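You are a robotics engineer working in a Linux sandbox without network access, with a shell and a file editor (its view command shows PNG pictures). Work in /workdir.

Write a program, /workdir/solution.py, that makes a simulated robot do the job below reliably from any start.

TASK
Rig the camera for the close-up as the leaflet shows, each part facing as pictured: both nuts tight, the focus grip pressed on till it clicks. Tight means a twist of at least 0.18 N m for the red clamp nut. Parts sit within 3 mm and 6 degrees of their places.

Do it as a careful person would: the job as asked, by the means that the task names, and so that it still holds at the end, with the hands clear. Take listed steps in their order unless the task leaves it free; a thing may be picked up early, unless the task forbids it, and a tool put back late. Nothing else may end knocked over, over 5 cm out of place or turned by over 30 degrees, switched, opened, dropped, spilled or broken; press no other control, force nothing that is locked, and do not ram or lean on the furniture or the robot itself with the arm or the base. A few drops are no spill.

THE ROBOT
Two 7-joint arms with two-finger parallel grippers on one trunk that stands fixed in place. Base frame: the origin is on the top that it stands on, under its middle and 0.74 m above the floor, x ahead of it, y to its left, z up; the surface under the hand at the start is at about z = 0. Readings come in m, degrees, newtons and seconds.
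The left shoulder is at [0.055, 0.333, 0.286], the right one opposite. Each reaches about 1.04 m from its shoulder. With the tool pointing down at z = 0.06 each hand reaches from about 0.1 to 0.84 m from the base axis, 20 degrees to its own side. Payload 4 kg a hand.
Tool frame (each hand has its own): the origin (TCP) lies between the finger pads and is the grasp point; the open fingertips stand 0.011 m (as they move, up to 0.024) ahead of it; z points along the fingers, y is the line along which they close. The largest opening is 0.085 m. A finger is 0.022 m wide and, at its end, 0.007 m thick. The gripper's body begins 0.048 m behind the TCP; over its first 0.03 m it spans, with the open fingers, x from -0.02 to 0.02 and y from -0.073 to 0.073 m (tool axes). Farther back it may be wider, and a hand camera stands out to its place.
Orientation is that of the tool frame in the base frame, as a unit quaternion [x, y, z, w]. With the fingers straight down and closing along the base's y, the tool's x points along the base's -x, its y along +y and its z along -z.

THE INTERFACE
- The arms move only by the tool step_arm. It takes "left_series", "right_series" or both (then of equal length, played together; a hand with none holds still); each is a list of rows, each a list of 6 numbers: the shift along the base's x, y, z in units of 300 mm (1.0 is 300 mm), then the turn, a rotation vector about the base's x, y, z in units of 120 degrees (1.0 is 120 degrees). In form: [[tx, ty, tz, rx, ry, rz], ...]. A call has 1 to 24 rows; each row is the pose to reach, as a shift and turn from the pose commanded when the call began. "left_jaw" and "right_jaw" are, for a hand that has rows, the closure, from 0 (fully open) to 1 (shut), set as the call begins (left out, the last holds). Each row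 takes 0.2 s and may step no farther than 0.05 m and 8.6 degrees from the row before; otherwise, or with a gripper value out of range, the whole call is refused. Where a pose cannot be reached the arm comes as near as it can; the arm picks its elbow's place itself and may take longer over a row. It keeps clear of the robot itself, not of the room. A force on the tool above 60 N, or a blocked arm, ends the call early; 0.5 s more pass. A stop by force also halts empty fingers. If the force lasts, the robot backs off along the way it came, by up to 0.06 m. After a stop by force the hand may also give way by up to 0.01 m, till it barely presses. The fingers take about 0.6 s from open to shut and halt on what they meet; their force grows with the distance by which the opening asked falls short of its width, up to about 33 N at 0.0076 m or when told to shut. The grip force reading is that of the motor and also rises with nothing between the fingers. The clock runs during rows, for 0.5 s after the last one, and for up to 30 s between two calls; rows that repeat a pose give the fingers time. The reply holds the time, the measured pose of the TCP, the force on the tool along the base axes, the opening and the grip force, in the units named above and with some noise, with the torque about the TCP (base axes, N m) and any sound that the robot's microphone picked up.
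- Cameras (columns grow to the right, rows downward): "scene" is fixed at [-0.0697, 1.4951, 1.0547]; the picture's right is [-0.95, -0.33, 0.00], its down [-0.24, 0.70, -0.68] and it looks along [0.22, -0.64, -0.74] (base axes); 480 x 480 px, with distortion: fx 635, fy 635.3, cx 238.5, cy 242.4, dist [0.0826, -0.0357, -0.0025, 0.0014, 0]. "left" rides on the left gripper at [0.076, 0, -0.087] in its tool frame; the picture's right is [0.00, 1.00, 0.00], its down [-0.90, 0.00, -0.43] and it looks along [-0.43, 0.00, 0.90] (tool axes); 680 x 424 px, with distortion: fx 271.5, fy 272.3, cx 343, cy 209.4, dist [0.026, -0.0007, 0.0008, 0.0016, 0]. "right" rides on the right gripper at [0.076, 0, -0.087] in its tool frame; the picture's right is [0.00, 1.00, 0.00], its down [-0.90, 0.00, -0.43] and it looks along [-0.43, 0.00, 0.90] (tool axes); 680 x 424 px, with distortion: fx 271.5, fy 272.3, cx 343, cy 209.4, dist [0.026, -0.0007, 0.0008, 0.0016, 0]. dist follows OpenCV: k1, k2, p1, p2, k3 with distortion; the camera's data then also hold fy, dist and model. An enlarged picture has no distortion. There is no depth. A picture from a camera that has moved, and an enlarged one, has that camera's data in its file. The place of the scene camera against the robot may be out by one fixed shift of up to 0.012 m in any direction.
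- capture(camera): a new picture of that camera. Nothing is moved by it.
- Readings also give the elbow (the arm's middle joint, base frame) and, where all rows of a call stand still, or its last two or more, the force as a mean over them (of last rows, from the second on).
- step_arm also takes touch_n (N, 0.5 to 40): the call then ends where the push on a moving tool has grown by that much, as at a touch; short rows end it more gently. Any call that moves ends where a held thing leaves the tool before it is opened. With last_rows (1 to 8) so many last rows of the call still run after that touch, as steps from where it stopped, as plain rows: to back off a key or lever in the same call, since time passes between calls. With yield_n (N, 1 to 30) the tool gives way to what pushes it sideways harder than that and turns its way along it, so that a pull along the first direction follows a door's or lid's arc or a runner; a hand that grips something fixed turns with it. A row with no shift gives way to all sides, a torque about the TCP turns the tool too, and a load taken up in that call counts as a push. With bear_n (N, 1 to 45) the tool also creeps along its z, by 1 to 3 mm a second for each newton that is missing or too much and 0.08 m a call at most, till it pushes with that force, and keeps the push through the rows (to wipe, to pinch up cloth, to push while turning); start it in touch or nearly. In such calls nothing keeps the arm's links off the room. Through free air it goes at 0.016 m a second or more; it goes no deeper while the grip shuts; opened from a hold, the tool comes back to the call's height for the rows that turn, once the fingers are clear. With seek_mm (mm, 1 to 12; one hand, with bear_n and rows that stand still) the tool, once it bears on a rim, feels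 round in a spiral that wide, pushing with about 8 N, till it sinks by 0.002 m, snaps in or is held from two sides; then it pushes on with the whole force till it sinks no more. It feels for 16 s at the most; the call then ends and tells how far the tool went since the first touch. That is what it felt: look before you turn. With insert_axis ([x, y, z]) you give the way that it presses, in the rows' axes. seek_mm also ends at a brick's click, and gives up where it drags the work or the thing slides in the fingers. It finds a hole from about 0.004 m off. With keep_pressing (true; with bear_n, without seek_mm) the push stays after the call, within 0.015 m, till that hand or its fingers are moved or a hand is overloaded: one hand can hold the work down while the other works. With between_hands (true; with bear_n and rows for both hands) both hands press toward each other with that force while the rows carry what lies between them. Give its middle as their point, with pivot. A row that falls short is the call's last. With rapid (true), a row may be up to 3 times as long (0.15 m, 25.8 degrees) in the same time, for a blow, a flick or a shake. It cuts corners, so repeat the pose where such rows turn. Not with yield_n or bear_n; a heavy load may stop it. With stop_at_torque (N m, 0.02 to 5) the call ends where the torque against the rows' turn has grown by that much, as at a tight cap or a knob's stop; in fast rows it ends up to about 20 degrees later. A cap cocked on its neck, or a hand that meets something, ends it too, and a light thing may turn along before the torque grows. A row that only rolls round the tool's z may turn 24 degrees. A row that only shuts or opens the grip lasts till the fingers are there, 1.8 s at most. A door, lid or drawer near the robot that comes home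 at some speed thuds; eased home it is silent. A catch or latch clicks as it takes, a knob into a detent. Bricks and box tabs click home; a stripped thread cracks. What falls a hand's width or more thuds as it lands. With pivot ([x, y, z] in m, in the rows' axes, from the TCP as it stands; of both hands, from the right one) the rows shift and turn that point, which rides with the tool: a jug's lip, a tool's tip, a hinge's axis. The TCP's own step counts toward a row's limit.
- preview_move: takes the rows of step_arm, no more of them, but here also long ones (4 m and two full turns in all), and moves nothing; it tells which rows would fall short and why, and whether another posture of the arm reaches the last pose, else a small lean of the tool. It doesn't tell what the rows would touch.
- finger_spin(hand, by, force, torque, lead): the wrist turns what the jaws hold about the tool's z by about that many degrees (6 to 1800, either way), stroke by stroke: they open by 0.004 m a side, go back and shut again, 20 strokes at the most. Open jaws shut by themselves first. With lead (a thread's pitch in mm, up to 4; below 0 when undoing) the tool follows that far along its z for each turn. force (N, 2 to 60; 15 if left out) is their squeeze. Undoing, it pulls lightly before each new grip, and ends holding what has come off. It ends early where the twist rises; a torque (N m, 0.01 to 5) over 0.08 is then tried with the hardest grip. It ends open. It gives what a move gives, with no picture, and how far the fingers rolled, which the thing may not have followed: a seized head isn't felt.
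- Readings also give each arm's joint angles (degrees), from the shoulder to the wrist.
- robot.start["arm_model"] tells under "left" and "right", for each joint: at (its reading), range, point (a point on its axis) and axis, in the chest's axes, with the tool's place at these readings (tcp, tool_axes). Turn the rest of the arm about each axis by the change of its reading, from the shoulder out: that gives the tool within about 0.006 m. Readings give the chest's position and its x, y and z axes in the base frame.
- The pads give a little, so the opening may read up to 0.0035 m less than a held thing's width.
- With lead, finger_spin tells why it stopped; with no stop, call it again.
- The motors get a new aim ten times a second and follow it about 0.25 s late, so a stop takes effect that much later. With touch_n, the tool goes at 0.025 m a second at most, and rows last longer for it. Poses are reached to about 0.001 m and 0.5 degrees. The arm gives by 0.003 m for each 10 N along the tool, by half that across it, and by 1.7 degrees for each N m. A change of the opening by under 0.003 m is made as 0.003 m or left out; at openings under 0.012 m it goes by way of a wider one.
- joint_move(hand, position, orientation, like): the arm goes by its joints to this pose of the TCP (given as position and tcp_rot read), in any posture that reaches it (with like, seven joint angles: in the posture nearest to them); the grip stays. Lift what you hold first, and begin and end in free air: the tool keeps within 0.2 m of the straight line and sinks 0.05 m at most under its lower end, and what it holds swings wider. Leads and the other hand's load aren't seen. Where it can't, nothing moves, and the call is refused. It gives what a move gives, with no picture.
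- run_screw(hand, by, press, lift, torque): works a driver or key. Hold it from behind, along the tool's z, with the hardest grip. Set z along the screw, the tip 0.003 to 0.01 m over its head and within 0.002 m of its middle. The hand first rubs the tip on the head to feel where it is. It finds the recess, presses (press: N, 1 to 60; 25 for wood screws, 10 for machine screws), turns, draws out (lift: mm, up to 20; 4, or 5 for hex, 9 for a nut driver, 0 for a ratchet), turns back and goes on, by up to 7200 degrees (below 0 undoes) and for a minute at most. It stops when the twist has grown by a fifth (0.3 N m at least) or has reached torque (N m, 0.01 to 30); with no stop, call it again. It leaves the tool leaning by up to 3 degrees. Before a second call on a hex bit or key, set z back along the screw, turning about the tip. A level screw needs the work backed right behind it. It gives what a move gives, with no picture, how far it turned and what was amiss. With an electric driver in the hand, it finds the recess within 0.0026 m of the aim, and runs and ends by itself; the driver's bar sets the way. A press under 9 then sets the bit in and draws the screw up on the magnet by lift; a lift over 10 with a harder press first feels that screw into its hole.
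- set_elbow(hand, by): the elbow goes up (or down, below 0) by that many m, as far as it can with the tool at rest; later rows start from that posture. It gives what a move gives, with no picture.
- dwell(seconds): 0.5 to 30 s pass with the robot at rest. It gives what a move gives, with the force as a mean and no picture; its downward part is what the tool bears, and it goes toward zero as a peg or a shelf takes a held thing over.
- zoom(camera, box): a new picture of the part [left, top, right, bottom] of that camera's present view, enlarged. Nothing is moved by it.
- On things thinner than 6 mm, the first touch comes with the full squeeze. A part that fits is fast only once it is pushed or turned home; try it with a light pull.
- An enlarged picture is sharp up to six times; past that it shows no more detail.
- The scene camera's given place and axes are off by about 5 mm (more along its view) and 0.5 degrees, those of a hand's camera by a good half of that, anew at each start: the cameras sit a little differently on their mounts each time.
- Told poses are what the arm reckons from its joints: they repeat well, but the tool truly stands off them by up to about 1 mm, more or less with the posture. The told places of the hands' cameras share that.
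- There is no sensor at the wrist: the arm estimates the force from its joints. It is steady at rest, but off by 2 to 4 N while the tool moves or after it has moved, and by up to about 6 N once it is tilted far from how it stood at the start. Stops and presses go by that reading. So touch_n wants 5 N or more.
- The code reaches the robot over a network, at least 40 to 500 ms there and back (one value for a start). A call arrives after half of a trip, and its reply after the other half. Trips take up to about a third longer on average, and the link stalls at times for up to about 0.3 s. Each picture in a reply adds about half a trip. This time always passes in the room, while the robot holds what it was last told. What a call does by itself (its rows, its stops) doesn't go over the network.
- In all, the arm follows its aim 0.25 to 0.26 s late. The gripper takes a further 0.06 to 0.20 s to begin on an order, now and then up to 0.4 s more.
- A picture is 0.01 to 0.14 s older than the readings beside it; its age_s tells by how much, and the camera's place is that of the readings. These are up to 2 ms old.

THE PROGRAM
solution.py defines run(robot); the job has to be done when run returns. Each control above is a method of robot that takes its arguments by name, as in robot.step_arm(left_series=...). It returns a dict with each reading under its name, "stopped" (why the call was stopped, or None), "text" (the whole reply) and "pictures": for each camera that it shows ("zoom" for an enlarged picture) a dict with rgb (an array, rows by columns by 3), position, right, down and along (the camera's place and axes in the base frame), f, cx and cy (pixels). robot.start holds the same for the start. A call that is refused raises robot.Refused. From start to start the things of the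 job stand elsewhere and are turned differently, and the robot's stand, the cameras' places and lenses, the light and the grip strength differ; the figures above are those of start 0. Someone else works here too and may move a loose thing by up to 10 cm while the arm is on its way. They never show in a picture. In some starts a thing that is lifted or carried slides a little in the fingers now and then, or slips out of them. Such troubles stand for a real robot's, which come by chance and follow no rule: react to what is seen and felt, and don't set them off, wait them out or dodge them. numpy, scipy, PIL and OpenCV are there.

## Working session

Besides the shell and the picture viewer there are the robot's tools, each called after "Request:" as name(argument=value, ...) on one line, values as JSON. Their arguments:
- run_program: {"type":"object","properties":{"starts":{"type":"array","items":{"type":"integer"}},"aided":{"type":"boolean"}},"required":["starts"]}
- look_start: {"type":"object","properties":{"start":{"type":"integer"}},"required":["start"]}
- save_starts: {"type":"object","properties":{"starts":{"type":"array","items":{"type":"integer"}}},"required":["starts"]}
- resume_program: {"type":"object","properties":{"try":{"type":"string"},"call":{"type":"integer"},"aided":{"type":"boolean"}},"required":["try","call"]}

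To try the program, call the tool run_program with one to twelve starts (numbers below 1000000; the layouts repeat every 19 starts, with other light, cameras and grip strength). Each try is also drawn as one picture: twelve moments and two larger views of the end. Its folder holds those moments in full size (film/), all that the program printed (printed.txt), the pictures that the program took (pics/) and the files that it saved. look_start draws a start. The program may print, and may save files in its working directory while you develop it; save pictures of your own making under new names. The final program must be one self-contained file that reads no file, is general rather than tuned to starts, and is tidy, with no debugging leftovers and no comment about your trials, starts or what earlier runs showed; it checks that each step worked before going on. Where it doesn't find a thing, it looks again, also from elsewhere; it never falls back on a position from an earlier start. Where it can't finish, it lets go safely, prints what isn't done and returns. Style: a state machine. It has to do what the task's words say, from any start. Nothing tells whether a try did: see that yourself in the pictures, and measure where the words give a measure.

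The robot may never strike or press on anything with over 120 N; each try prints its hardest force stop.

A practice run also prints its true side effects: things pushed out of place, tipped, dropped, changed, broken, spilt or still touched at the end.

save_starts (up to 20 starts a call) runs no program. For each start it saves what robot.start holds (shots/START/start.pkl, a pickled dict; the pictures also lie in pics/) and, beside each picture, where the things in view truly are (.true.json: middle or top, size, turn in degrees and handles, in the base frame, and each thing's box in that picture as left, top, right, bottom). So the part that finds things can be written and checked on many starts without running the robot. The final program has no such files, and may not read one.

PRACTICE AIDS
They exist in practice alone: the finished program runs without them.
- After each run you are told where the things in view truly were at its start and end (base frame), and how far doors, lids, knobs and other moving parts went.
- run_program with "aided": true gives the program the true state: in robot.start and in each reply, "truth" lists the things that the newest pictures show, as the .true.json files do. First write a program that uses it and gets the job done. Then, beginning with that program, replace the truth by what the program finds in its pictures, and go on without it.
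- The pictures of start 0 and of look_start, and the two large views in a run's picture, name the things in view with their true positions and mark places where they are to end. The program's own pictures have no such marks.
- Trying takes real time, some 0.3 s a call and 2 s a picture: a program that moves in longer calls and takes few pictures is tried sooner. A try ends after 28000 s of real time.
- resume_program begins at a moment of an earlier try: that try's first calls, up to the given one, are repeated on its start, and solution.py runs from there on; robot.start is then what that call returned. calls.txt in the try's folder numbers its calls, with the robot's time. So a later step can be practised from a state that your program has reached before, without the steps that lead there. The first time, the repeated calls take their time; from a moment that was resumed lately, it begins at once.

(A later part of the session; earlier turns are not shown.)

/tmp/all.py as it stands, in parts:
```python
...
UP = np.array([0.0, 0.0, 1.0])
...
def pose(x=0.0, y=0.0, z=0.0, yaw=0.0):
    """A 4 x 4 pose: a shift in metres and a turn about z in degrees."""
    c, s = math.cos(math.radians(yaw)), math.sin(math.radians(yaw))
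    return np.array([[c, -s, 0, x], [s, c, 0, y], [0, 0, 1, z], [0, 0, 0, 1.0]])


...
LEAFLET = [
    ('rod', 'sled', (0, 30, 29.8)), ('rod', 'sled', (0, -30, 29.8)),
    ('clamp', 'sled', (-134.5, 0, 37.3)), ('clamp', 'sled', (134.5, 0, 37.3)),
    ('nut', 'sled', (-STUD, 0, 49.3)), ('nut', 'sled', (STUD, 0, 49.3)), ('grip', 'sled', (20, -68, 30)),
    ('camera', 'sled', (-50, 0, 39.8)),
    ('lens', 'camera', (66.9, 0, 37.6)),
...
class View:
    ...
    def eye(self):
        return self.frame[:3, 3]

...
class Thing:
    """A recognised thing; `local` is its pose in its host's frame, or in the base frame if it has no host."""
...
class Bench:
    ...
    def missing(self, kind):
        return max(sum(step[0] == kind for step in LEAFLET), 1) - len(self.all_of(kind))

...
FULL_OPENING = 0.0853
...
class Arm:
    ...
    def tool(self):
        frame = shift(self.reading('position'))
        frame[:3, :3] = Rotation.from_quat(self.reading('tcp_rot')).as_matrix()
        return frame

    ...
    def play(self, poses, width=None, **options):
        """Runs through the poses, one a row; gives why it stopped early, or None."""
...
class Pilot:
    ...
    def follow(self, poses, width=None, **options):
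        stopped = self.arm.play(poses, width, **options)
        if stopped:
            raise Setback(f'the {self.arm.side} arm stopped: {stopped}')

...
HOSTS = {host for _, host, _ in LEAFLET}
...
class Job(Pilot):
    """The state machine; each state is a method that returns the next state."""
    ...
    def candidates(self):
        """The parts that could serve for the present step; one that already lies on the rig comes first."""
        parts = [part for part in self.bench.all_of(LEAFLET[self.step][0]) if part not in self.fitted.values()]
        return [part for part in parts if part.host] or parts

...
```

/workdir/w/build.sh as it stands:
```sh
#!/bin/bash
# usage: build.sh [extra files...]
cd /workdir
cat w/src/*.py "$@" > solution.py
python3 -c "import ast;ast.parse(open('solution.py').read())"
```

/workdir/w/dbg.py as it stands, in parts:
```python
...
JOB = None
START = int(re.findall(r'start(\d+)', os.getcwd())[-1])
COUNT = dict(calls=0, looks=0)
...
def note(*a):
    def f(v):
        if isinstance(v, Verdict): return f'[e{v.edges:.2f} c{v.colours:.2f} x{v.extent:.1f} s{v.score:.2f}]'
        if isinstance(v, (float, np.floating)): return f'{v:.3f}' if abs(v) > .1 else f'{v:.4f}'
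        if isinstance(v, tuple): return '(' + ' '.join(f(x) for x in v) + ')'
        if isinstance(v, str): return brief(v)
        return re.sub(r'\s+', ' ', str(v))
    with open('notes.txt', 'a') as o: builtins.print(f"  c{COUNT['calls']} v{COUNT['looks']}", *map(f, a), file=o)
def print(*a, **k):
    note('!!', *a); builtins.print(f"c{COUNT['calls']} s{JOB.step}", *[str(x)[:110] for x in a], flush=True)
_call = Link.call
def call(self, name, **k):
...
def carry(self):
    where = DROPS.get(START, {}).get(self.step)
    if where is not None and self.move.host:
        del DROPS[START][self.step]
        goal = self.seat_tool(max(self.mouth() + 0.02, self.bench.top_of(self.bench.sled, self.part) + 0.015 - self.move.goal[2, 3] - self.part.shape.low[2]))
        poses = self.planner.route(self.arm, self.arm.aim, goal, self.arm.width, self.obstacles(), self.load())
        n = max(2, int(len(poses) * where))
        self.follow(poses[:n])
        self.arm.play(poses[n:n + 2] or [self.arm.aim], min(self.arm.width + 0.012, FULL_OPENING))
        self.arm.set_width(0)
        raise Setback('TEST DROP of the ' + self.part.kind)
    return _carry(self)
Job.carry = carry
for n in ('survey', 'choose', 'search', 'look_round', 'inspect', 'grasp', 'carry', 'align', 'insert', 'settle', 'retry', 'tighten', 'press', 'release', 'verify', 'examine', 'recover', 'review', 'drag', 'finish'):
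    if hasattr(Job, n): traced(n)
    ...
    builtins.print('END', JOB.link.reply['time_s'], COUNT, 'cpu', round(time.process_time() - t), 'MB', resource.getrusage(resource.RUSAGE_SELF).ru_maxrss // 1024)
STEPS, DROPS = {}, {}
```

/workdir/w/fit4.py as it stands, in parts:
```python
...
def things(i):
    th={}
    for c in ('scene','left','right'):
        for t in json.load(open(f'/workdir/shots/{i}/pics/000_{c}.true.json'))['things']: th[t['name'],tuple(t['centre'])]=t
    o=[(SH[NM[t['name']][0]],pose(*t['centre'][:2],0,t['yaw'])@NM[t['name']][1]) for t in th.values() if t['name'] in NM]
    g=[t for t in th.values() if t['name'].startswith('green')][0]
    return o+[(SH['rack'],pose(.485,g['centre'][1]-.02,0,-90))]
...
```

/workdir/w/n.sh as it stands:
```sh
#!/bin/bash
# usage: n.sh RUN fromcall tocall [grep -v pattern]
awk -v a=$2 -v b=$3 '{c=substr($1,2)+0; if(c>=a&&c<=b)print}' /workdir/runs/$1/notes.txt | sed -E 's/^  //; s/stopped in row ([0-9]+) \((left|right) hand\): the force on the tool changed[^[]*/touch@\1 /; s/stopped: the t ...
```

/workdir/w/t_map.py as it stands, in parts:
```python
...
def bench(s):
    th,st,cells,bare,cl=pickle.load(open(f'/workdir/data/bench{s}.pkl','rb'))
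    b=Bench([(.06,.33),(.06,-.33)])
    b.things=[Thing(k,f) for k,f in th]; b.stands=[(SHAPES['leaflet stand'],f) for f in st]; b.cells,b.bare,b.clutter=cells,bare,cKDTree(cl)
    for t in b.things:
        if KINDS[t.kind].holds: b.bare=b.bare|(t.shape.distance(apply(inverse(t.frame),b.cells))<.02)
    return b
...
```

```bash
cd /workdir; python3 - <<'E'
s=open('w/dbg.py').read()
s=s.replace("""        n = max(2, int(len(poses) * where))
        self.follow(poses[:n])
        self.arm.play(poses[n:n + 2] or [self.arm.aim], min(self.arm.width + 0.012, FULL_OPENING))
""","""        n = min(where, len(poses))
        self.follow(poses[:n])
        self.arm.play(poses[n:n + 1] or [self.arm.aim], min(self.arm.width + 0.008, FULL_OPENING))
""")
s=s.replace("""for n in ('survey', 'choose',""","""_finish = Job.finish
def finish(self):
    if GO_ON and self.step is not None and LEAFLET[self.step][0] not in HOSTS and self.held is None:
        print('GIVING UP'); self.fitted[self.step] = Thing('nut', np.eye(4)); self.lost_at = None
        if not self.candidates() and self.bench.missing(LEAFLET[self.step][0]): self.bench.things.append(Thing(LEAFLET[self.step][0], pose(5, 5))); self.fitted[self.step] = self.bench.things[-1]
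        return self.recover
    return _finish(self)
Job.finish = finish
for n in ('survey', 'choose',""")
s=s.replace("STEPS, DROPS = {}, {}","STEPS, DROPS, GO_ON = {}, {}, False")
s=s.replace("""    note('!!', *a); builtins.print(f"c{COUNT['calls']} s{JOB.step}", *[str(x)[:110] for x in a], flush=True)""","""    note('!!', *a)
    if 'TEST DROP' not in a[0] and (not GO_ON or a[0].startswith(('GIVING', 'not fitted', 'the camera is'))): builtins.print(f"c{COUNT['calls']} s{JOB.step}", *[str(x)[:110] for x in a], flush=True)""")
open('w/dbg.py','w').write(s)
E
cat > /tmp/cfg.py <<'E'
GO_ON=True
_r=np.random.default_rng(START)
_w=np.array([.4,.4,.7,.7,.5,.5,.8,.8,1,2,2,.8,1.2,1.2,1,1,1,1,1.6])
DROPS={START:{int(s):int(_r.choice([0,0,0,2,4,6])) for s in _r.choice(19,4,replace=False,p=_w/_w.sum())}}
E
w/build.sh w/dbg.py /tmp/cfg.py
```

```text
(no output)
```

Request:
run_program(starts=[49,50,51,52,53,54,55,56,57,58,59,60])

```text
start 49: the program ran to its end; ended at 2543 s after 964 calls; force stops 0; side effects: none; picture: runs/025_start49/film.png
truly, at the start (base frame, m): camera sled middle [0.316, 0.247, 0.032], turned -97.0 degrees; carbon rod middle [0.453, 0.26, 0.013], turned -90.0 degrees; rod clamp middle [0.296, 0.594, 0.006], turned 142.0 degrees; carbon rod middle [0.498, 0.26, 0.013], turned -90.0 degrees; rod clamp middle [0.322, -0.089, 0.006], turned -96.0 degrees; film camera middle [0.166, 0.553, 0.041], turned 85.0 degrees; macro lens middle [0.163, 0.431, 0.025], turned -132.0 degrees; filter hood middle [0.457, 0.501, 0.039], turned 106.0 degrees; orange lens filter middle [0.485, 0.06, 0.047], turned -90.0 degrees; green lens filter middle [0.485, 0.02, 0.047], turned -90.0 degrees; memory cartridge middle [0.485, -0.06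, 0.022], turned -90.0 degrees; camera battery middle [0.384, 0.584, 0.025], turned 57.0 degrees; accessory bar middle [0.335, 0.046, 0.013], turned -93.0 degrees; little monitor middle [0.171, 0.007, 0.026], turned 162.0 degrees; camera microphone middle [0.148, 0.229, 0.021], turned -129.0 degrees; camera floodlight middle [0.636, -0.063, 0.023], turned 158.0 degrees
truly, at the end (base frame, m): camera sled middle [0.315, 0.247, 0.032], turned -97.0 degrees; carbon rod middle [0.363, 0.241, 0.03], turned -97.0 degrees; rod clamp middle [0.317, 0.112, 0.043], turned -98.0 degrees; carbon rod middle [0.303, 0.249, 0.03], turned 83.0 degrees; rod clamp middle [0.348, 0.378, 0.043], turned -97.0 degrees; film camera middle [0.338, 0.289, 0.081], turned -97.0 degrees; macro lens middle [0.33, 0.228, 0.077], turned -98.0 degrees; filter hood middle [0.323, 0.165, 0.077], turned 83.0 degrees; orange lens filter middle [0.324, 0.177, 0.093], turned -97.0 degrees; green lens filter middle [0.322, 0.153, 0.093], turned -97.0 degrees; memory cartridge middle [0.339, 0.295, 0.114], turned -97.0 degrees; camera battery middle [0.342, 0.315, 0.107], turned -97.0 degrees; accessory bar middle [0.337, 0.274, 0.125], turned 82.0 degrees; little monitor middle [0.277, 0.282, 0.152], turned -97.0 degrees; camera microphone middle [0.337, 0.272, 0.147], turned -98.0 degrees; camera floodlight middle [0.396, 0.261, 0.149], turned -97.0 degrees
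c963 sNone the camera is rigged
END 2543.2 {'calls': 964, 'looks': 315} cpu 499 MB 254

start 50: the program ran to its end; ended at 2180 s after 797 calls; force stops 0; side effects: sampler nut1 was pushed out of place; picture: runs/025_start50/film.png
truly, at the start (base frame, m): camera sled middle [0.352, 0.16, 0.032], turned -90.0 degrees; carbon rod middle [0.453, 0.16, 0.013], turned -90.0 degrees; rod clamp middle [0.196, 0.32, 0.006], turned 8.0 degrees; carbon rod middle [0.498, 0.16, 0.013], turned -90.0 degrees; rod clamp middle [0.109, 0.057, 0.006], turned -100.0 degrees; film camera middle [0.092, 0.19, 0.041], turned 85.0 degrees; macro lens middle [0.119, 0.503, 0.025], turned -160.0 degrees; filter hood middle [0.478, 0.427, 0.039], turned -75.0 degrees; orange lens filter middle [0.485, -0.04, 0.047], turned -90.0 degrees; green lens filter middle [0.485, -0.08, 0.047], turned -90.0 degrees; memory cartridge middle [0.485, -0.16, 0.022], turned -90.0 degrees; camera battery middle [0.548, 0.512, 0.025], turned 82.0 degrees; accessory bar middle [0.327, -0.075, 0.013], turned -105.0 degrees; little monitor middle [0.084, -0.072, 0.026], turned -167.0 degrees; camera microphone middle [0.344, -0.169, 0.021], turned -175.0 degrees; camera floodlight middle [0.561, -0.172, 0.023], turned 167.0 degrees
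truly, at the end (base frame, m): camera sled middle [0.351, 0.16, 0.032], turned -90.0 degrees; carbon rod middle [0.399, 0.159, 0.03], turned 90.0 degrees; rod clamp middle [0.369, 0.025, 0.043], turned -90.0 degrees; carbon rod middle [0.339, 0.159, 0.03], turned 90.0 degrees; rod clamp middle [0.369, 0.294, 0.043], turned -90.0 degrees; film camera middle [0.37, 0.204, 0.081], turned -89.0 degrees; macro lens middle [0.37, 0.143, 0.077], turned -89.0 degrees; filter hood middle [0.369, 0.08, 0.077], turned -90.0 degrees; orange lens filter middle [0.369, 0.091, 0.093], turned -90.0 degrees; green lens filter middle [0.369, 0.068, 0.093], turned -90.0 degrees; memory cartridge middle [0.37, 0.21, 0.114], turned -89.0 degrees; camera battery middle [0.37, 0.23, 0.107], turned -89.0 degrees; accessory bar middle [0.37, 0.189, 0.125], turned -89.0 degrees; little monitor middle [0.309, 0.187, 0.152], turned -89.0 degrees; camera microphone middle [0.369, 0.187, 0.147], turned -89.0 degrees; camera floodlight middle [0.43, 0.185, 0.149], turned -89.0 degrees
c796 sNone the camera is rigged
END 2180.1 {'calls': 797, 'looks': 266} cpu 546 MB 261

start 51: the program ran to its end; ended at 2873 s after 1016 calls; force stops 0; side effects: none; picture: runs/025_start51/film.png
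truly, at the start (base frame, m): camera sled middle [0.352, 0.06, 0.032], turned -90.0 degrees; carbon rod middle [0.453, 0.06, 0.013], turned -90.0 degrees; rod clamp middle [0.085, 0.24, 0.006], turned -91.0 degrees; carbon rod middle [0.498, 0.06, 0.013], turned -90.0 degrees; rod clamp middle [0.153, -0.122, 0.006], turned -86.0 degrees; film camera middle [0.229, 0.371, 0.041], turned 179.0 degrees; macro lens middle [0.347, 0.296, 0.029], turned -96.0 degrees; filter hood middle [0.447, 0.31, 0.039], turned -122.0 degrees; orange lens filter middle [0.485, -0.14, 0.047], turned -90.0 degrees; green lens filter middle [0.485, -0.18, 0.047], turned -90.0 degrees; memory cartridge middle [0.485, -0.26, 0.022], turned -90.0 degrees; camera battery middle [0.551, 0.397, 0.025], turned 164.0 degrees; accessory bar middle [0.316, -0.131, 0.013], turned -87.0 degrees; little monitor middle [0.14, -0.208, 0.026], turned 1.0 degrees; camera microphone middle [0.351, -0.292, 0.021], turned -72.0 degrees; camera floodlight middle [0.372, -0.204, 0.023], turned -57.0 degrees
truly, at the end (base frame, m): camera sled middle [0.352, 0.06, 0.032], turned -90.0 degrees; carbon rod middle [0.4, 0.06, 0.03], turned 90.0 degrees; rod clamp middle [0.371, -0.074, 0.043], turned 90.0 degrees; carbon rod middle [0.34, 0.061, 0.03], turned 90.0 degrees; rod clamp middle [0.37, 0.195, 0.043], turned -90.0 degrees; film camera middle [0.37, 0.105, 0.081], turned -90.0 degrees; macro lens middle [0.37, 0.043, 0.077], turned -89.0 degrees; filter hood middle [0.371, -0.02, 0.077], turned -89.0 degrees; orange lens filter middle [0.371, -0.007, 0.093], turned -89.0 degrees; green lens filter middle [0.371, -0.031, 0.093], turned -89.0 degrees; memory cartridge middle [0.37, 0.111, 0.114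], turned -90.0 degrees; camera battery middle [0.369, 0.131, 0.107], turned 90.0 degrees; accessory bar middle [0.37, 0.089, 0.125], turned 89.0 degrees; little monitor middle [0.31, 0.091, 0.152], turned -91.0 degrees; camera microphone middle [0.37, 0.087, 0.147], turned -91.0 degrees; camera floodlight middle [0.429, 0.084, 0.149], turned -91.0 degrees
c984 s18 GIVING UP
c993 s18 GIVING UP
c1000 s18 GIVING UP
c1007 s18 GIVING UP
c1014 s18 GIVING UP
c1014 sNone the camera is rigged
END 2872.6 {'calls': 1016, 'looks': 342} cpu 911 MB 254

start 52: the program ran to its end; ended at 2026 s after 776 calls; force stops 0; side effects: none; picture: runs/025_start52/film.png
truly, at the start (base frame, m): camera sled middle [0.352, 0.16, 0.032], turned -90.0 degrees; carbon rod middle [0.453, 0.16, 0.013], turned -90.0 degrees; rod clamp middle [0.178, 0.129, 0.006], turned -15.0 degrees; carbon rod middle [0.498, 0.16, 0.013], turned -90.0 degrees; rod clamp middle [0.152, 0.021, 0.006], turned 116.0 degrees; macro lens middle [0.222, 0.486, 0.025], turned 24.0 degrees; filter hood middle [0.451, 0.459, 0.039], turned 29.0 degrees; orange lens filter middle [0.485, -0.04, 0.047], turned -90.0 degrees; green lens filter middle [0.485, -0.08, 0.047], turned -90.0 degrees; memory cartridge middle [0.485, -0.16, 0.022], turned -90.0 degrees; camera battery middle [0.34, 0.492, 0.025], turned -164.0 degrees; accessory bar middle [0.309, -0.055, 0.013], turned 86.0 degrees; little monitor middle [0.053, -0.126, 0.026], turned 73.0 degrees; camera microphone middle [0.394, -0.114, 0.021], turned -17.0 degrees; camera floodlight middle [0.343, -0.205, 0.023], turned -160.0 degrees; white diffuser middle [0.485, -0.12, 0.034], turned -90.0 degrees
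truly, at the end (base frame, m): camera sled middle [0.352, 0.16, 0.032], turned -90.0 degrees; carbon rod middle [0.399, 0.161, 0.03], turned 90.0 degrees; rod clamp middle [0.369, 0.026, 0.043], turned 90.0 degrees; carbon rod middle [0.339, 0.16, 0.03], turned -90.0 degrees; rod clamp middle [0.369, 0.295, 0.043], turned 90.0 degrees; film camera middle [0.369, 0.205, 0.081], turned -90.0 degrees; macro lens middle [0.369, 0.142, 0.077], turned -90.0 degrees; filter hood middle [0.369, 0.08, 0.077], turned -90.0 degrees; orange lens filter middle [0.37, 0.093, 0.093], turned -90.0 degrees; green lens filter middle [0.37, 0.069, 0.093], turned -90.0 degrees; memory cartridge middle [0.369, 0.211, 0.114], turned -90.0 degrees; camera battery middle [0.369, 0.231, 0.107], turned 90.0 degrees; accessory bar middle [0.369, 0.189, 0.125], turned 90.0 degrees; little monitor middle [0.309, 0.189, 0.152], turned -90.0 degrees; camera microphone middle [0.369, 0.188, 0.147], turned -89.0 degrees; camera floodlight middle [0.429, 0.185, 0.149], turned -90.0 degrees
c775 sNone the camera is rigged
END 2025.6 {'calls': 776, 'looks': 256} cpu 403 MB 258

start 53: the program ran to its end; ended at 1987 s after 766 calls; force stops 0; side effects: none; picture: runs/025_start53/film.png
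truly, at the start (base frame, m): camera sled middle [0.322, 0.34, 0.032], turned 88.0 degrees; carbon rod middle [0.441, 0.364, 0.013], turned -92.0 degrees; rod clamp middle [0.303, 0.544, 0.006], turned 86.0 degrees; carbon rod middle [0.486, 0.363, 0.013], turned -92.0 degrees; rod clamp middle [0.17, 0.183, 0.006], turned -134.0 degrees; film camera middle [0.232, 0.681, 0.041], turned 108.0 degrees; macro lens middle [0.325, 0.702, 0.025], turned 165.0 degrees; filter hood middle [0.483, 0.641, 0.039], turned 12.0 degrees; orange lens filter middle [0.485, 0.16, 0.047], turned -90.0 degrees; green lens filter middle [0.485, 0.12, 0.047], turned -90.0 degrees; memory cartridge middle [0.485, 0.04, 0.022], turned -90.0 degrees; camera battery middle [0.11, 0.572, 0.025], turned 126.0 degrees; accessory bar middle [0.342, 0.148, 0.013], turned -90.0 degrees; camera microphone middle [0.243, 0.036, 0.021], turned -14.0 degrees; camera floodlight middle [0.347, 0.087, 0.023], turned -109.0 degrees; white diffuser middle [0.485, 0.08, 0.034], turned -90.0 degrees
truly, at the end (base frame, m): camera sled middle [0.322, 0.339, 0.032], turned 88.0 degrees; carbon rod middle [0.334, 0.339, 0.03], turned 87.0 degrees; rod clamp middle [0.31, 0.474, 0.043], turned 87.0 degrees; carbon rod middle [0.275, 0.342, 0.03], turned -92.0 degrees; rod clamp middle [0.298, 0.206, 0.043], turned -93.0 degrees; film camera middle [0.303, 0.295, 0.081], turned 87.0 degrees; macro lens middle [0.305, 0.358, 0.077], turned 88.0 degrees; filter hood middle [0.308, 0.421, 0.077], turned -92.0 degrees; orange lens filter middle [0.307, 0.409, 0.093], turned -92.0 degrees; green lens filter middle [0.309, 0.432, 0.093], turned -92.0 degrees; memory cartridge middle [0.303, 0.289, 0.114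], turned -93.0 degrees; camera battery middle [0.302, 0.27, 0.107], turned 87.0 degrees; accessory bar middle [0.304, 0.311, 0.125], turned -93.0 degrees; little monitor middle [0.364, 0.307, 0.152], turned 87.0 degrees; camera microphone middle [0.304, 0.313, 0.147], turned 87.0 degrees; camera floodlight middle [0.244, 0.318, 0.149], turned 87.0 degrees
c765 sNone the camera is rigged
END 1987.2 {'calls': 766, 'looks': 256} cpu 374 MB 253

start 54: the program ran to its end; ended at 1925 s after 731 calls; force stops 0; side effects: none; picture: runs/025_start54/film.png
truly, at the start (base frame, m): camera sled middle [0.352, 0.26, 0.032], turned -90.0 degrees; carbon rod middle [0.453, 0.26, 0.013], turned -90.0 degrees; rod clamp middle [0.213, 0.35, 0.006], turned 98.0 degrees; carbon rod middle [0.498, 0.26, 0.013], turned -90.0 degrees; rod clamp middle [0.4, -0.055, 0.006], turned 164.0 degrees; film camera middle [0.101, 0.511, 0.041], turned -89.0 degrees; macro lens middle [0.362, 0.592, 0.025], turned 67.0 degrees; filter hood middle [0.579, 0.529, 0.039], turned -128.0 degrees; orange lens filter middle [0.485, 0.06, 0.047], turned -90.0 degrees; green lens filter middle [0.485, 0.02, 0.047], turned -90.0 degrees; memory cartridge middle [0.485, -0.06, 0.022], turned -90.0 degrees; camera battery middle [0.467, 0.59, 0.025], turned 73.0 degrees; accessory bar middle [0.348, 0.066, 0.013], turned -94.0 degrees; little monitor middle [0.198, 0.028, 0.026], turned 153.0 degrees; camera microphone middle [0.274, -0.043, 0.021], turned -152.0 degrees; camera floodlight middle [0.287, -0.125, 0.023], turned -173.0 degrees
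truly, at the end (base frame, m): camera sled middle [0.352, 0.26, 0.032], turned -90.0 degrees; carbon rod middle [0.399, 0.26, 0.03], turned 90.0 degrees; rod clamp middle [0.37, 0.126, 0.043], turned -91.0 degrees; carbon rod middle [0.34, 0.261, 0.03], turned 90.0 degrees; rod clamp middle [0.369, 0.395, 0.043], turned -90.0 degrees; film camera middle [0.37, 0.305, 0.081], turned -90.0 degrees; macro lens middle [0.371, 0.243, 0.077], turned -90.0 degrees; filter hood middle [0.37, 0.18, 0.077], turned -90.0 degrees; orange lens filter middle [0.369, 0.193, 0.093], turned -90.0 degrees; green lens filter middle [0.371, 0.169, 0.093], turned -90.0 degrees; memory cartridge middle [0.37, 0.311, 0.114], turned -89.0 degrees; camera battery middle [0.37, 0.331, 0.107], turned -90.0 degrees; accessory bar middle [0.37, 0.29, 0.125], turned -89.0 degrees; little monitor middle [0.311, 0.289, 0.152], turned -89.0 degrees; camera microphone middle [0.371, 0.288, 0.147], turned -89.0 degrees; camera floodlight middle [0.431, 0.285, 0.149], turned -90.0 degrees
c730 sNone the camera is rigged
END 1925.0 {'calls': 731, 'looks': 251} cpu 426 MB 254

start 55: the program ran to its end; ended at 2887 s after 874 calls; force stops 0; side effects: none; picture: runs/025_start55/film.png
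truly, at the start (base frame, m): camera sled middle [0.352, 0.06, 0.032], turned -90.0 degrees; carbon rod middle [0.453, 0.06, 0.013], turned -90.0 degrees; rod clamp middle [0.243, 0.152, 0.006], turned -8.0 degrees; carbon rod middle [0.498, 0.06, 0.013], turned -90.0 degrees; rod clamp middle [0.186, 0.051, 0.006], turned 175.0 degrees; film camera middle [0.158, 0.267, 0.041], turned 82.0 degrees; macro lens middle [0.172, 0.403, 0.025], turned -18.0 degrees; filter hood middle [0.456, 0.266, 0.039], turned -91.0 degrees; orange lens filter middle [0.485, -0.14, 0.047], turned -90.0 degrees; green lens filter middle [0.485, -0.18, 0.047], turned -90.0 degrees; memory cartridge middle [0.485, -0.26, 0.022], turned -90.0 degrees; camera battery middle [0.42, 0.399, 0.025], turned 100.0 degrees; accessory bar middle [0.249, -0.112, 0.013], turned 176.0 degrees; little monitor middle [0.399, -0.241, 0.026], turned -159.0 degrees; camera microphone middle [0.311, -0.282, 0.021], turned 45.0 degrees; camera floodlight middle [0.593, -0.247, 0.023], turned 158.0 degrees
truly, at the end (base frame, m): camera sled middle [0.352, 0.06, 0.032], turned -90.0 degrees; carbon rod middle [0.4, 0.059, 0.03], turned 90.0 degrees; rod clamp middle [0.37, -0.074, 0.043], turned 89.0 degrees; carbon rod middle [0.34, 0.06, 0.03], turned 90.0 degrees; rod clamp middle [0.369, 0.194, 0.043], turned -91.0 degrees; film camera middle [0.37, 0.104, 0.081], turned -90.0 degrees; macro lens middle [0.37, 0.043, 0.077], turned -90.0 degrees; filter hood middle [0.37, -0.02, 0.077], turned 89.0 degrees; orange lens filter middle [0.37, -0.008, 0.093], turned -91.0 degrees; green lens filter middle [0.37, -0.033, 0.093], turned -91.0 degrees; memory cartridge middle [0.369, 0.111, 0.114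], turned -90.0 degrees; camera battery middle [0.369, 0.129, 0.107], turned 90.0 degrees; accessory bar middle [0.37, 0.089, 0.125], turned -90.0 degrees; little monitor middle [0.399, -0.241, 0.026], turned -159.0 degrees; camera microphone middle [0.37, 0.087, 0.147], turned -90.0 degrees; camera floodlight middle [0.545, -0.226, 0.023], turned 161.0 degrees
c871 s16 not fitted: floodlight, monitor, diffuser
END 2887.3 {'calls': 874, 'looks': 282} cpu 1027 MB 255

start 56: the program ran to its end; ended at 2643 s after 1026 calls; force stops 0; side effects: none; picture: runs/025_start56/film.png
truly, at the start (base frame, m): camera sled middle [0.352, 0.61, 0.032], turned -90.0 degrees; carbon rod middle [0.453, 0.61, 0.013], turned -90.0 degrees; rod clamp middle [0.243, 0.723, 0.006], turned -162.0 degrees; carbon rod middle [0.498, 0.61, 0.013], turned -90.0 degrees; rod clamp middle [0.189, 0.406, 0.006], turned 38.0 degrees; film camera middle [0.112, 0.888, 0.041], turned 41.0 degrees; macro lens middle [0.136, 0.636, 0.025], turned 100.0 degrees; filter hood middle [0.472, 0.871, 0.039], turned -81.0 degrees; orange lens filter middle [0.485, 0.41, 0.047], turned -90.0 degrees; green lens filter middle [0.485, 0.37, 0.047], turned -90.0 degrees; memory cartridge middle [0.485, 0.29, 0.022], turned -90.0 degrees; camera battery middle [0.301, 0.937, 0.025], turned -44.0 degrees; accessory bar middle [0.052, 0.497, 0.013], turned 87.0 degrees; little monitor middle [0.352, 0.274, 0.026], turned -157.0 degrees; camera microphone middle [0.234, 0.584, 0.021], turned 37.0 degrees; camera floodlight middle [0.201, 0.279, 0.023], turned 73.0 degrees
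truly, at the end (base frame, m): camera sled middle [0.352, 0.61, 0.032], turned -90.0 degrees; carbon rod middle [0.4, 0.611, 0.03], turned 90.0 degrees; rod clamp middle [0.37, 0.744, 0.043], turned 90.0 degrees; carbon rod middle [0.34, 0.61, 0.03], turned -90.0 degrees; rod clamp middle [0.37, 0.476, 0.043], turned 90.0 degrees; film camera middle [0.37, 0.655, 0.081], turned -90.0 degrees; macro lens middle [0.371, 0.593, 0.077], turned -90.0 degrees; filter hood middle [0.37, 0.53, 0.077], turned 90.0 degrees; orange lens filter middle [0.371, 0.542, 0.093], turned -90.0 degrees; green lens filter middle [0.371, 0.518, 0.093], turned -90.0 degrees; memory cartridge middle [0.37, 0.661, 0.114], turned -89.0 degrees; camera battery middle [0.37, 0.681, 0.107], turned 90.0 degrees; accessory bar middle [0.37, 0.64, 0.125], turned -90.0 degrees; little monitor middle [0.311, 0.64, 0.152], turned -90.0 degrees; camera microphone middle [0.371, 0.638, 0.147], turned -90.0 degrees; camera floodlight middle [0.43, 0.635, 0.149], turned -90.0 degrees
c997 s18 GIVING UP
c1004 s18 GIVING UP
c1011 s18 GIVING UP
c1018 s18 GIVING UP
c1025 s18 GIVING UP
c1025 sNone the camera is rigged
END 2642.7 {'calls': 1026, 'looks': 346} cpu 649 MB 249

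start 57: the program ran to its end; ended at 2768 s after 1053 calls; force stops 0; side effects: none; picture: runs/025_start57/film.png
truly, at the start (base frame, m): camera sled middle [0.352, 0.66, 0.032], turned -90.0 degrees; carbon rod middle [0.453, 0.66, 0.013], turned -90.0 degrees; rod clamp middle [0.14, 0.715, 0.006], turned 139.0 degrees; carbon rod middle [0.498, 0.66, 0.013], turned -90.0 degrees; rod clamp middle [0.15, 0.609, 0.006], turned -65.0 degrees; film camera middle [0.108, 0.906, 0.041], turned -152.0 degrees; macro lens middle [0.433, 0.883, 0.025], turned -126.0 degrees; filter hood middle [0.414, 0.985, 0.039], turned -9.0 degrees; orange lens filter middle [0.485, 0.46, 0.047], turned -90.0 degrees; green lens filter middle [0.485, 0.42, 0.047], turned -90.0 degrees; memory cartridge middle [0.485, 0.34, 0.022], turned -90.0 degrees; camera battery middle [0.165, 1.007, 0.025], turned 154.0 degrees; accessory bar middle [0.386, 0.402, 0.013], turned 168.0 degrees; little monitor middle [0.165, 0.488, 0.026], turned -72.0 degrees; camera microphone middle [0.249, 0.507, 0.021], turned -88.0 degrees; camera floodlight middle [0.242, 0.283, 0.023], turned -171.0 degrees
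truly, at the end (base frame, m): camera sled middle [0.352, 0.66, 0.032], turned -90.0 degrees; carbon rod middle [0.4, 0.66, 0.03], turned 90.0 degrees; rod clamp middle [0.369, 0.795, 0.043], turned -90.0 degrees; carbon rod middle [0.34, 0.66, 0.03], turned -90.0 degrees; rod clamp middle [0.37, 0.526, 0.043], turned 89.0 degrees; film camera middle [0.37, 0.705, 0.081], turned -90.0 degrees; macro lens middle [0.369, 0.643, 0.077], turned -90.0 degrees; filter hood middle [0.37, 0.58, 0.077], turned -90.0 degrees; orange lens filter middle [0.482, 0.48, 0.047], turned -95.0 degrees; green lens filter middle [0.37, 0.568, 0.093], turned -90.0 degrees; memory cartridge middle [0.418, 0.345, 0.012], turned -89.0 degrees; camera battery middle [0.37, 0.731, 0.107], turned 90.0 degrees; accessory bar middle [0.37, 0.69, 0.125], turned -90.0 degrees; little monitor middle [0.31, 0.69, 0.152], turned -91.0 degrees; camera microphone middle [0.37, 0.688, 0.147], turned -90.0 degrees; camera floodlight middle [0.43, 0.684, 0.149], turned -90.0 degrees
c544 s9 GIVING UP
c808 s12 GIVING UP
c1052 sNone the camera is rigged
END 2768.3 {'calls': 1053, 'looks': 390} cpu 734 MB 249

start 58: the program ran to its end; ended at 1786 s after 692 calls; force stops 0; side effects: none; picture: runs/025_start58/film.png
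truly, at the start (base frame, m): camera sled middle [0.352, 0.06, 0.032], turned -90.0 degrees; carbon rod middle [0.453, 0.06, 0.013], turned -90.0 degrees; rod clamp middle [0.058, 0.102, 0.006], turned 39.0 degrees; carbon rod middle [0.498, 0.06, 0.013], turned -90.0 degrees; rod clamp middle [0.069, -0.096, 0.006], turned 170.0 degrees; film camera middle [0.181, 0.351, 0.041], turned -74.0 degrees; macro lens middle [0.293, 0.295, 0.029], turned -97.0 degrees; filter hood middle [0.405, 0.283, 0.039], turned -160.0 degrees; orange lens filter middle [0.485, -0.14, 0.047], turned -90.0 degrees; green lens filter middle [0.485, -0.18, 0.047], turned -90.0 degrees; memory cartridge middle [0.485, -0.26, 0.022], turned -90.0 degrees; camera battery middle [0.228, 0.233, 0.025], turned -4.0 degrees; accessory bar middle [0.3, -0.185, 0.013], turned -83.0 degrees; little monitor middle [0.17, 0.106, 0.026], turned -81.0 degrees; camera microphone middle [0.186, -0.12, 0.021], turned -155.0 degrees; camera floodlight middle [0.389, -0.287, 0.023], turned 12.0 degrees
truly, at the end (base frame, m): camera sled middle [0.352, 0.06, 0.032], turned -90.0 degrees; carbon rod middle [0.4, 0.06, 0.03], turned 90.0 degrees; rod clamp middle [0.371, -0.074, 0.043], turned -90.0 degrees; carbon rod middle [0.34, 0.061, 0.03], turned 90.0 degrees; rod clamp middle [0.369, 0.194, 0.043], turned -91.0 degrees; film camera middle [0.37, 0.105, 0.081], turned -90.0 degrees; macro lens middle [0.369, 0.043, 0.077], turned -91.0 degrees; filter hood middle [0.37, -0.02, 0.077], turned -90.0 degrees; orange lens filter middle [0.371, -0.008, 0.093], turned -90.0 degrees; green lens filter middle [0.371, -0.032, 0.093], turned -90.0 degrees; memory cartridge middle [0.371, 0.11, 0.114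], turned -90.0 degrees; camera battery middle [0.371, 0.13, 0.107], turned -90.0 degrees; accessory bar middle [0.37, 0.089, 0.125], turned 89.0 degrees; little monitor middle [0.31, 0.09, 0.152], turned -87.0 degrees; camera microphone middle [0.37, 0.087, 0.147], turned -91.0 degrees; camera floodlight middle [0.431, 0.084, 0.149], turned -90.0 degrees
c690 sNone the camera is rigged
END 1786.0 {'calls': 692, 'looks': 230} cpu 488 MB 254

start 59: the program ran to its end; ended at 2126 s after 767 calls; force stops 0; side effects: none; picture: runs/025_start59/film.png
truly, at the start (base frame, m): camera sled middle [0.352, 0.56, 0.032], turned -90.0 degrees; carbon rod middle [0.453, 0.56, 0.013], turned -90.0 degrees; rod clamp middle [0.168, 0.692, 0.006], turned -16.0 degrees; carbon rod middle [0.498, 0.56, 0.013], turned -90.0 degrees; rod clamp middle [0.379, 0.268, 0.006], turned 97.0 degrees; film camera middle [0.158, 0.81, 0.041], turned 113.0 degrees; macro lens middle [0.412, 0.831, 0.025], turned 101.0 degrees; filter hood middle [0.62, 0.898, 0.039], turned 162.0 degrees; orange lens filter middle [0.485, 0.36, 0.047], turned -90.0 degrees; green lens filter middle [0.485, 0.32, 0.047], turned -90.0 degrees; memory cartridge middle [0.485, 0.24, 0.022], turned -90.0 degrees; camera battery middle [0.555, 0.819, 0.025], turned -144.0 degrees; accessory bar middle [0.288, 0.333, 0.013], turned -92.0 degrees; little monitor middle [0.077, 0.465, 0.026], turned 78.0 degrees; camera microphone middle [0.245, 0.455, 0.021], turned 85.0 degrees; camera floodlight middle [0.391, 0.191, 0.023], turned 73.0 degrees
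truly, at the end (base frame, m): camera sled middle [0.352, 0.56, 0.032], turned -90.0 degrees; carbon rod middle [0.4, 0.559, 0.03], turned 90.0 degrees; rod clamp middle [0.369, 0.694, 0.043], turned 90.0 degrees; carbon rod middle [0.34, 0.559, 0.03], turned 90.0 degrees; rod clamp middle [0.369, 0.426, 0.043], turned -90.0 degrees; film camera middle [0.369, 0.605, 0.081], turned -90.0 degrees; macro lens middle [0.369, 0.543, 0.077], turned -90.0 degrees; filter hood middle [0.369, 0.48, 0.077], turned 90.0 degrees; orange lens filter middle [0.369, 0.492, 0.093], turned -90.0 degrees; green lens filter middle [0.369, 0.468, 0.093], turned -90.0 degrees; memory cartridge middle [0.531, 0.24, 0.014], turned -89.0 degrees; camera battery middle [0.37, 0.63, 0.107], turned 90.0 degrees; accessory bar middle [0.37, 0.589, 0.125], turned 90.0 degrees; camera microphone middle [0.37, 0.587, 0.147], turned -90.0 degrees; camera floodlight middle [0.064, 0.662, 0.023], turned -44.0 degrees; white diffuser middle [0.485, 0.28, 0.034], turned -90.0 degrees
c511 s9 GIVING UP
c766 s16 not fitted: floodlight, monitor, diffuser
END 2126.4 {'calls': 767, 'looks': 255} cpu 477 MB 249

start 60: the program ran to its end; ended at 2029 s after 811 calls; force stops 0; side effects: none; picture: runs/025_start60/film.png
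truly, at the start (base frame, m): camera sled middle [0.352, 0.36, 0.032], turned -90.0 degrees; carbon rod middle [0.453, 0.36, 0.013], turned -90.0 degrees; rod clamp middle [0.322, 0.549, 0.006], turned -97.0 degrees; carbon rod middle [0.498, 0.36, 0.013], turned -90.0 degrees; rod clamp middle [0.407, 0.135, 0.006], turned -158.0 degrees; film camera middle [0.112, 0.53, 0.041], turned -126.0 degrees; macro lens middle [0.219, 0.42, 0.025], turned -55.0 degrees; filter hood middle [0.597, 0.655, 0.039], turned -136.0 degrees; orange lens filter middle [0.485, 0.16, 0.047], turned -90.0 degrees; green lens filter middle [0.485, 0.12, 0.047], turned -90.0 degrees; memory cartridge middle [0.485, 0.04, 0.022], turned -90.0 degrees; camera battery middle [0.205, 0.593, 0.025], turned 28.0 degrees; accessory bar middle [0.203, 0.279, 0.013], turned 16.0 degrees; little monitor middle [0.138, 0.027, 0.026], turned 113.0 degrees; camera microphone middle [0.25, 0.034, 0.021], turned 148.0 degrees; camera floodlight middle [0.271, 0.136, 0.023], turned -103.0 degrees
truly, at the end (base frame, m): camera sled middle [0.352, 0.36, 0.032], turned -90.0 degrees; carbon rod middle [0.4, 0.359, 0.03], turned 90.0 degrees; rod clamp middle [0.37, 0.494, 0.043], turned -89.0 degrees; carbon rod middle [0.34, 0.36, 0.03], turned -90.0 degrees; rod clamp middle [0.37, 0.225, 0.043], turned 89.0 degrees; film camera middle [0.37, 0.404, 0.081], turned -90.0 degrees; macro lens middle [0.371, 0.342, 0.077], turned -90.0 degrees; filter hood middle [0.37, 0.279, 0.077], turned 89.0 degrees; orange lens filter middle [0.371, 0.291, 0.093], turned -91.0 degrees; green lens filter middle [0.37, 0.267, 0.093], turned -91.0 degrees; memory cartridge middle [0.37, 0.41, 0.114], turned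 90.0 degrees; camera battery middle [0.371, 0.429, 0.107], turned -90.0 degrees; accessory bar middle [0.371, 0.388, 0.125], turned 90.0 degrees; little monitor middle [0.311, 0.388, 0.152], turned -90.0 degrees; camera microphone middle [0.371, 0.386, 0.147], turned -90.0 degrees; camera floodlight middle [0.431, 0.384, 0.149], turned -89.0 degrees
c810 sNone the camera is rigged
END 2028.7 {'calls': 811, 'looks': 268} cpu 324 MB 254
```

```bash
cd /workdir; cat > w/sb.py <<'E'
import sys,re,glob
for d in sorted(glob.glob(f'/workdir/runs/{sys.argv[1]}_start*'),key=lambda d:int(d.split('start')[1])):
    if sys.argv[2:] and d.split('start')[1] not in sys.argv[2:]: continue
    out=[];last=None
    for l in open(d+'/notes.txt'):
        m=re.match(r'\s*c(\d+) v(\d+) (!!|drag )(.*)',l)
        if not m: continue
        t=m[4].strip() if m[3]=='!!' else 'DRAG'
        t=re.sub(r'the (left|right) arm stopped.*left the tool.*','SLIP',t); t=re.sub(r'carry: TEST DROP of the','DROP',t)
        t=t.replace('choose: no hand can take the','nohand').replace('is not where it was','notthere').replace('the fingers did not close on the','noclose').replace('the fingers met something on their way to the','met').replace('no finger can get at the','nofinger').replace(' the ',' ').replace('grasp: ','').replace('inspect: ','').replace('examine: ','')[:60]
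        if t==last: out[-1]+='+'
        else: out.append(f'c{m[1]} {t}')
        last=t
    print(d.split('start')[1],' | '.join(out))
E
python3 w/sb.py 025
```

```text
49 c51 DROP rod | c87 nohand rod | c95 DRAG | c232 nohand nut | c365 grip sits askew+ | c547 DROP cartridge | c591 noclose cartridge | c608 carry: SLIP | c745 DROP orange | c808 DROP bar | c935 diffuser sits askew | c963 the camera is rigged
50 c413 DROP hood | c528 DROP microphone | c644 DROP floodlight | c716 DROP diffuser | c796 the camera is rigged
51 c62 nohand rod | c119 clamp sits askew | c129 SLIP | c173 clamp sits askew | c396 DROP camera | c446 DROP lens | c537 carry: SLIP | c560 nohand battery | c688 DROP bar | c696 nohand bar | c821 DROP diffuser | c828 nohand diffuser | c840 DRAG | c848 nohand diffuser | c859 DRAG | c867 nohand diffuser | c877 DRAG | c885 nohand diffuser | c898 DRAG | c906 nohand diffuser | c917 DRAG | c925 nohand diffuser | c938 DRAG | c946 nohand diffuser | c956 DRAG | c965 nohand diffuser | c975 DRAG | c984 nohand diffuser | c984 GIVING UP | c993 diffuser is not on its seat | c993 GIVING UP | c1000 diffuser is not on its seat | c1000 GIVING UP | c1007 diffuser is not on its seat | c1007 GIVING UP | c1014 diffuser is not on its seat | c1014 GIVING UP | c1014 the camera is rigged
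52 c53 DROP rod | c90 nohand rod | c301 noclose grip | c305 grip notthere | c450 DROP battery | c566 DROP orange | c619 DROP green | c775 the camera is rigged
53 c66 DROP rod | c140 noclose clamp | c169 clamp notthere | c431 DROP cartridge | c571 DROP bar | c725 DROP diffuser | c765 the camera is rigged
54 c99 DROP clamp | c141 clamp sits askew | c357 DROP camera | c449 DROP battery | c520 DROP orange | c730 the camera is rigged
55 c324 DROP camera | c446 DROP battery | c468 battery notthere+ | c685 DROP floodlight | c707 floodlight notthere++++++++ | c871 not fitted: floodlight, monitor, diffuser
56 c45 DROP rod | c175 noclose clamp | c473 DROP battery | c600 SLIP | c665 DROP bar | c731 noclose floodlight+ | c852 SLIP | c870 DROP diffuser | c876 nohand diffuser | c885 DRAG | c893 nohand diffuser | c902 DRAG | c911 nohand diffuser | c920 DRAG | c928 nohand diffuser | c937 DRAG | c945 nohand diffuser | c954 DRAG | c962 nohand diffuser | c971 DRAG | c979 nohand diffuser | c988 DRAG | c997 nohand diffuser | c997 GIVING UP | c1004 diffuser is not on its seat | c1004 GIVING UP | c1011 diffuser is not on its seat | c1011 GIVING UP | c1018 diffuser is not on its seat | c1018 GIVING UP | c1025 diffuser is not on its seat | c1025 GIVING UP | c1025 the camera is rigged
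57 c224 carry: SLIP | c271 grip sits askew+ | c391 DROP cartridge | c404 nohand cartridge | c418 DRAG | c433 nohand cartridge | c442 DRAG | c457 nohand cartridge | c467 DRAG | c475 nohand cartridge | c485 DRAG | c493 nohand cartridge | c502 DRAG | c520 met cartridge+++ | c544 GIVING UP | c558 DROP battery | c616 orange notthere+++++++++ | c808 GIVING UP | c819 DROP green | c908 DROP floodlight | c947 SLIP | c968 carry: SLIP | c1052 the camera is rigged
58 c62 nohand rod | c241 DROP grip | c314 DROP camera | c386 DROP lens | c642 DROP monitor | c690 the camera is rigged
59 c117 DROP clamp | c346 DROP cartridge | c359 nohand cartridge | c368 DRAG | c383 nohand cartridge | c393 DRAG | c408 nohand cartridge | c417 DRAG | c425 nohand cartridge | c434 DRAG | c442 nohand cartridge | c451 DRAG | c459 nohand cartridge | c468 DRAG | c476 nohand cartridge | c486 DRAG | c494 nohand cartridge | c503 DRAG | c511 nohand cartridge | c511 GIVING UP | c603 DROP orange | c711 DROP floodlight | c742 left arm stopped: its pose is out of reach++++++++ | c766 not fitted: floodlight, monitor, diffuser
60 c74 DROP rod | c176 DROP clamp | c449 DROP cartridge | c740 DROP diffuser | c776 carry: SLIP | c810 the camera is rigged
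```

```bash
cd /workdir; w/n.sh 025_start51 815 870 'load|sled|appraise' | cut -c1-160; w/n.sh 025_start56 865 912 'load|sled|appraise' | cut -c1-160
```

```text
c816 v278 gripped None 0.0039 37.900 [-0.1 0.3 -0.4 0.1 0 5.1]
c817 v279 in hand [e0.97 c0.51 x0.8 s0.57] [-1.4 0.6 0] [-0.2 -0.2 0.2]
c820 v279 HEARD carry heard: thud
c821 v279 !! carry: TEST DROP of the diffuser
c828 v282 looked round [] [('diffuser', array([450.9, 51.5, 5.5]), 89.36253471407987)]
c828 v282 !! choose: no hand can take the diffuser
c835 v285 looked round [] [('diffuser', array([450.7, 51.6, 5.1]), 86.00411270628388)]
c840 v285 drag right [458.4 41.4 32.4] [0 -15 0] 18.000 None [0.5 0 -0.5] [0.3, 2.7, 2.2]
c841 v285 dragged None [0 -14.7 -0.3] [0.3, 3.3, -0.6]
c848 v288 looked round [] [('diffuser', array([451.1, 52 , 2.1]), 89.99933836176201)]
c848 v288 !! choose: no hand can take the diffuser
c855 v291 looked round [] [('diffuser', array([450.9, 52.1, 2.1]), 89.99926570381068)]
c859 v291 drag right [458.6 41.9 28.1] [0 -15 0] 18.000 None [0.5 -0.2 3.3] [-0.8, 0.0, 7.7]
c860 v291 dragged None [0.3 -12.5 3.2] [-0.1, 4.3, 8.2]
c867 v294 looked round [] [('diffuser', array([450.9, 43.9, 2.1]), 89.99911728687341)]
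c867 v294 !! choose: no hand can take the diffuser
c866 v288 gripped None 0.0040 19.800 [0.1 0.1 -0.1 0.4 0 -0.1]
c867 v289 in hand [e0.97 c0.17 x0.5 s0.33] [-0.7 0.2 0] [0 -0.2 0]
c870 v289 !! carry: TEST DROP of the diffuser
c876 v292 looked round [] [('diffuser', array([442.5, 329.8, 24.8]), 94.36301572852892)]
c876 v292 !! choose: no hand can take the diffuser
c883 v295 looked round [] [('diffuser', array([442.2, 329.8, 24.5]), 94.69101655553413)]
c885 v295 drag left [442.2 329.8 69.9] [-40 0 0] 0.0000 None [1 -0.3 2.1] [0.7, -0.6, 7.9]
c886 v295 dragged None [-39.9 0.3 -0.1] [1.6, -1.0, 2.3]
c893 v298 looked round [] [('diffuser', array([439.1, 329.7, 24.7]), 95.33025077931407)]
c893 v298 !! choose: no hand can take the diffuser
c900 v301 looked round [] [('diffuser', array([439.1, 329.6, 24.4]), 93.82583495191565)]
c902 v301 drag left [439.1 329.6 69.8] [-15 0 0] 0.0000 None [0.3 -0.4 1.6] [1.1, -0.8, 8.5]
c903 v301 dragged None [-15.1 -0.3 0.9] [2.8, 0.6, 3.6]
c911 v304 looked round [] [('diffuser', array([438.7, 329.7, 24.7]), 94.21013806355379)]
c911 v304 !! choose: no hand can take the diffuser
```

```bash
cd /workdir; python3 w/show.py 025_start51 283 284 025_start56 293 294 025_start57 140 025_start59 125; w/n.sh 025_start57 391 445 'load|sled|appraise' | cut -c1-160;  w/n.sh 025_start59 346 395 'load|sled|appraise' | cut -c1-160
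```

```text
c391 v131 !! carry: TEST DROP of the cartridge
c397 v134 looked round [] [('cartridge', array([493.1, 339.4, 26.5]), 111.88532611641195)]
c404 v137 !! choose: no hand can take the cartridge
c411 v140 looked round [] [('cartridge', array([489.8, 340.1, 23]), 19.4901887740264)]
c411 v140 == t=1086 step 9 cartridge left l10/12 tilt 19/0 w4 open 22/12 cost 0.7 
c416 v142 chamfers 0.0214 0.0227
c416 v142 inspect [e0.83 c0.74 x1.2 s0.63] [e0.89 c0.76 x0.8 s0.66] (0.0169 17.112) [484.4 340.5 -6.6]
c418 v142 drag left [483.9 339.5 52.5] [-40 0 0] 0.0000 it touched something [0.5 -0.1 11.4] [-0.3, -0.1, 2.3]
c419 v142 dragged None [-39.9 0.4 11] [0.1, 1.5, -0.3]
c426 v145 looked round [] [('cartridge', array([458.1, 339.6, 16.5]), 92.01644088762606)]
c433 v148 !! choose: no hand can take the cartridge
c440 v151 looked round [] [('cartridge', array([457.9, 339.6, 15.9]), 90.64594349477619)]
c442 v151 drag left [457.9 339.6 50.8] [-15 0 0] 0.0000 None [0 0.5 1] [0.9, 2.0, 3.9]
c443 v151 dragged None [-14.3 0.2 1.7] [-1.0, 0.6, 1.6]
c346 v109 !! carry: TEST DROP of the cartridge
c352 v112 looked round [] [('cartridge', array([512.7, 241 , 16.4]), 92.32671430208289)]
c359 v115 !! choose: no hand can take the cartridge
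c366 v118 looked round [] [('cartridge', array([513.3, 240.2, 15.5]), 90.33673696756023)]
c368 v118 drag left [513.3 240.2 50.4] [40 0 0] 0.0000 None [0.2 0.6 1.4] [0.5, -0.6, -0.1]
c369 v118 dragged None [40.1 0.1 0.2] [-0.7, -1.0, -0.5]
c376 v121 looked round [] [('cartridge', array([526.3, 240.2, 14.2]), 110.24992211651269)]
c383 v124 !! choose: no hand can take the cartridge
c390 v127 looked round [] [('cartridge', array([525.7, 240.2, 14.7]), 110.01603337346326)]
c393 v127 drag left [525.7 240.2 52.6] [13 -7.5 0] 0.0000 None [0 0 0.2] [-0.5, 0.0, 0.5]
c394 v127 dragged None [13.3 -7.9 -0.7] [-0.1, 1.0, 0.8]
```

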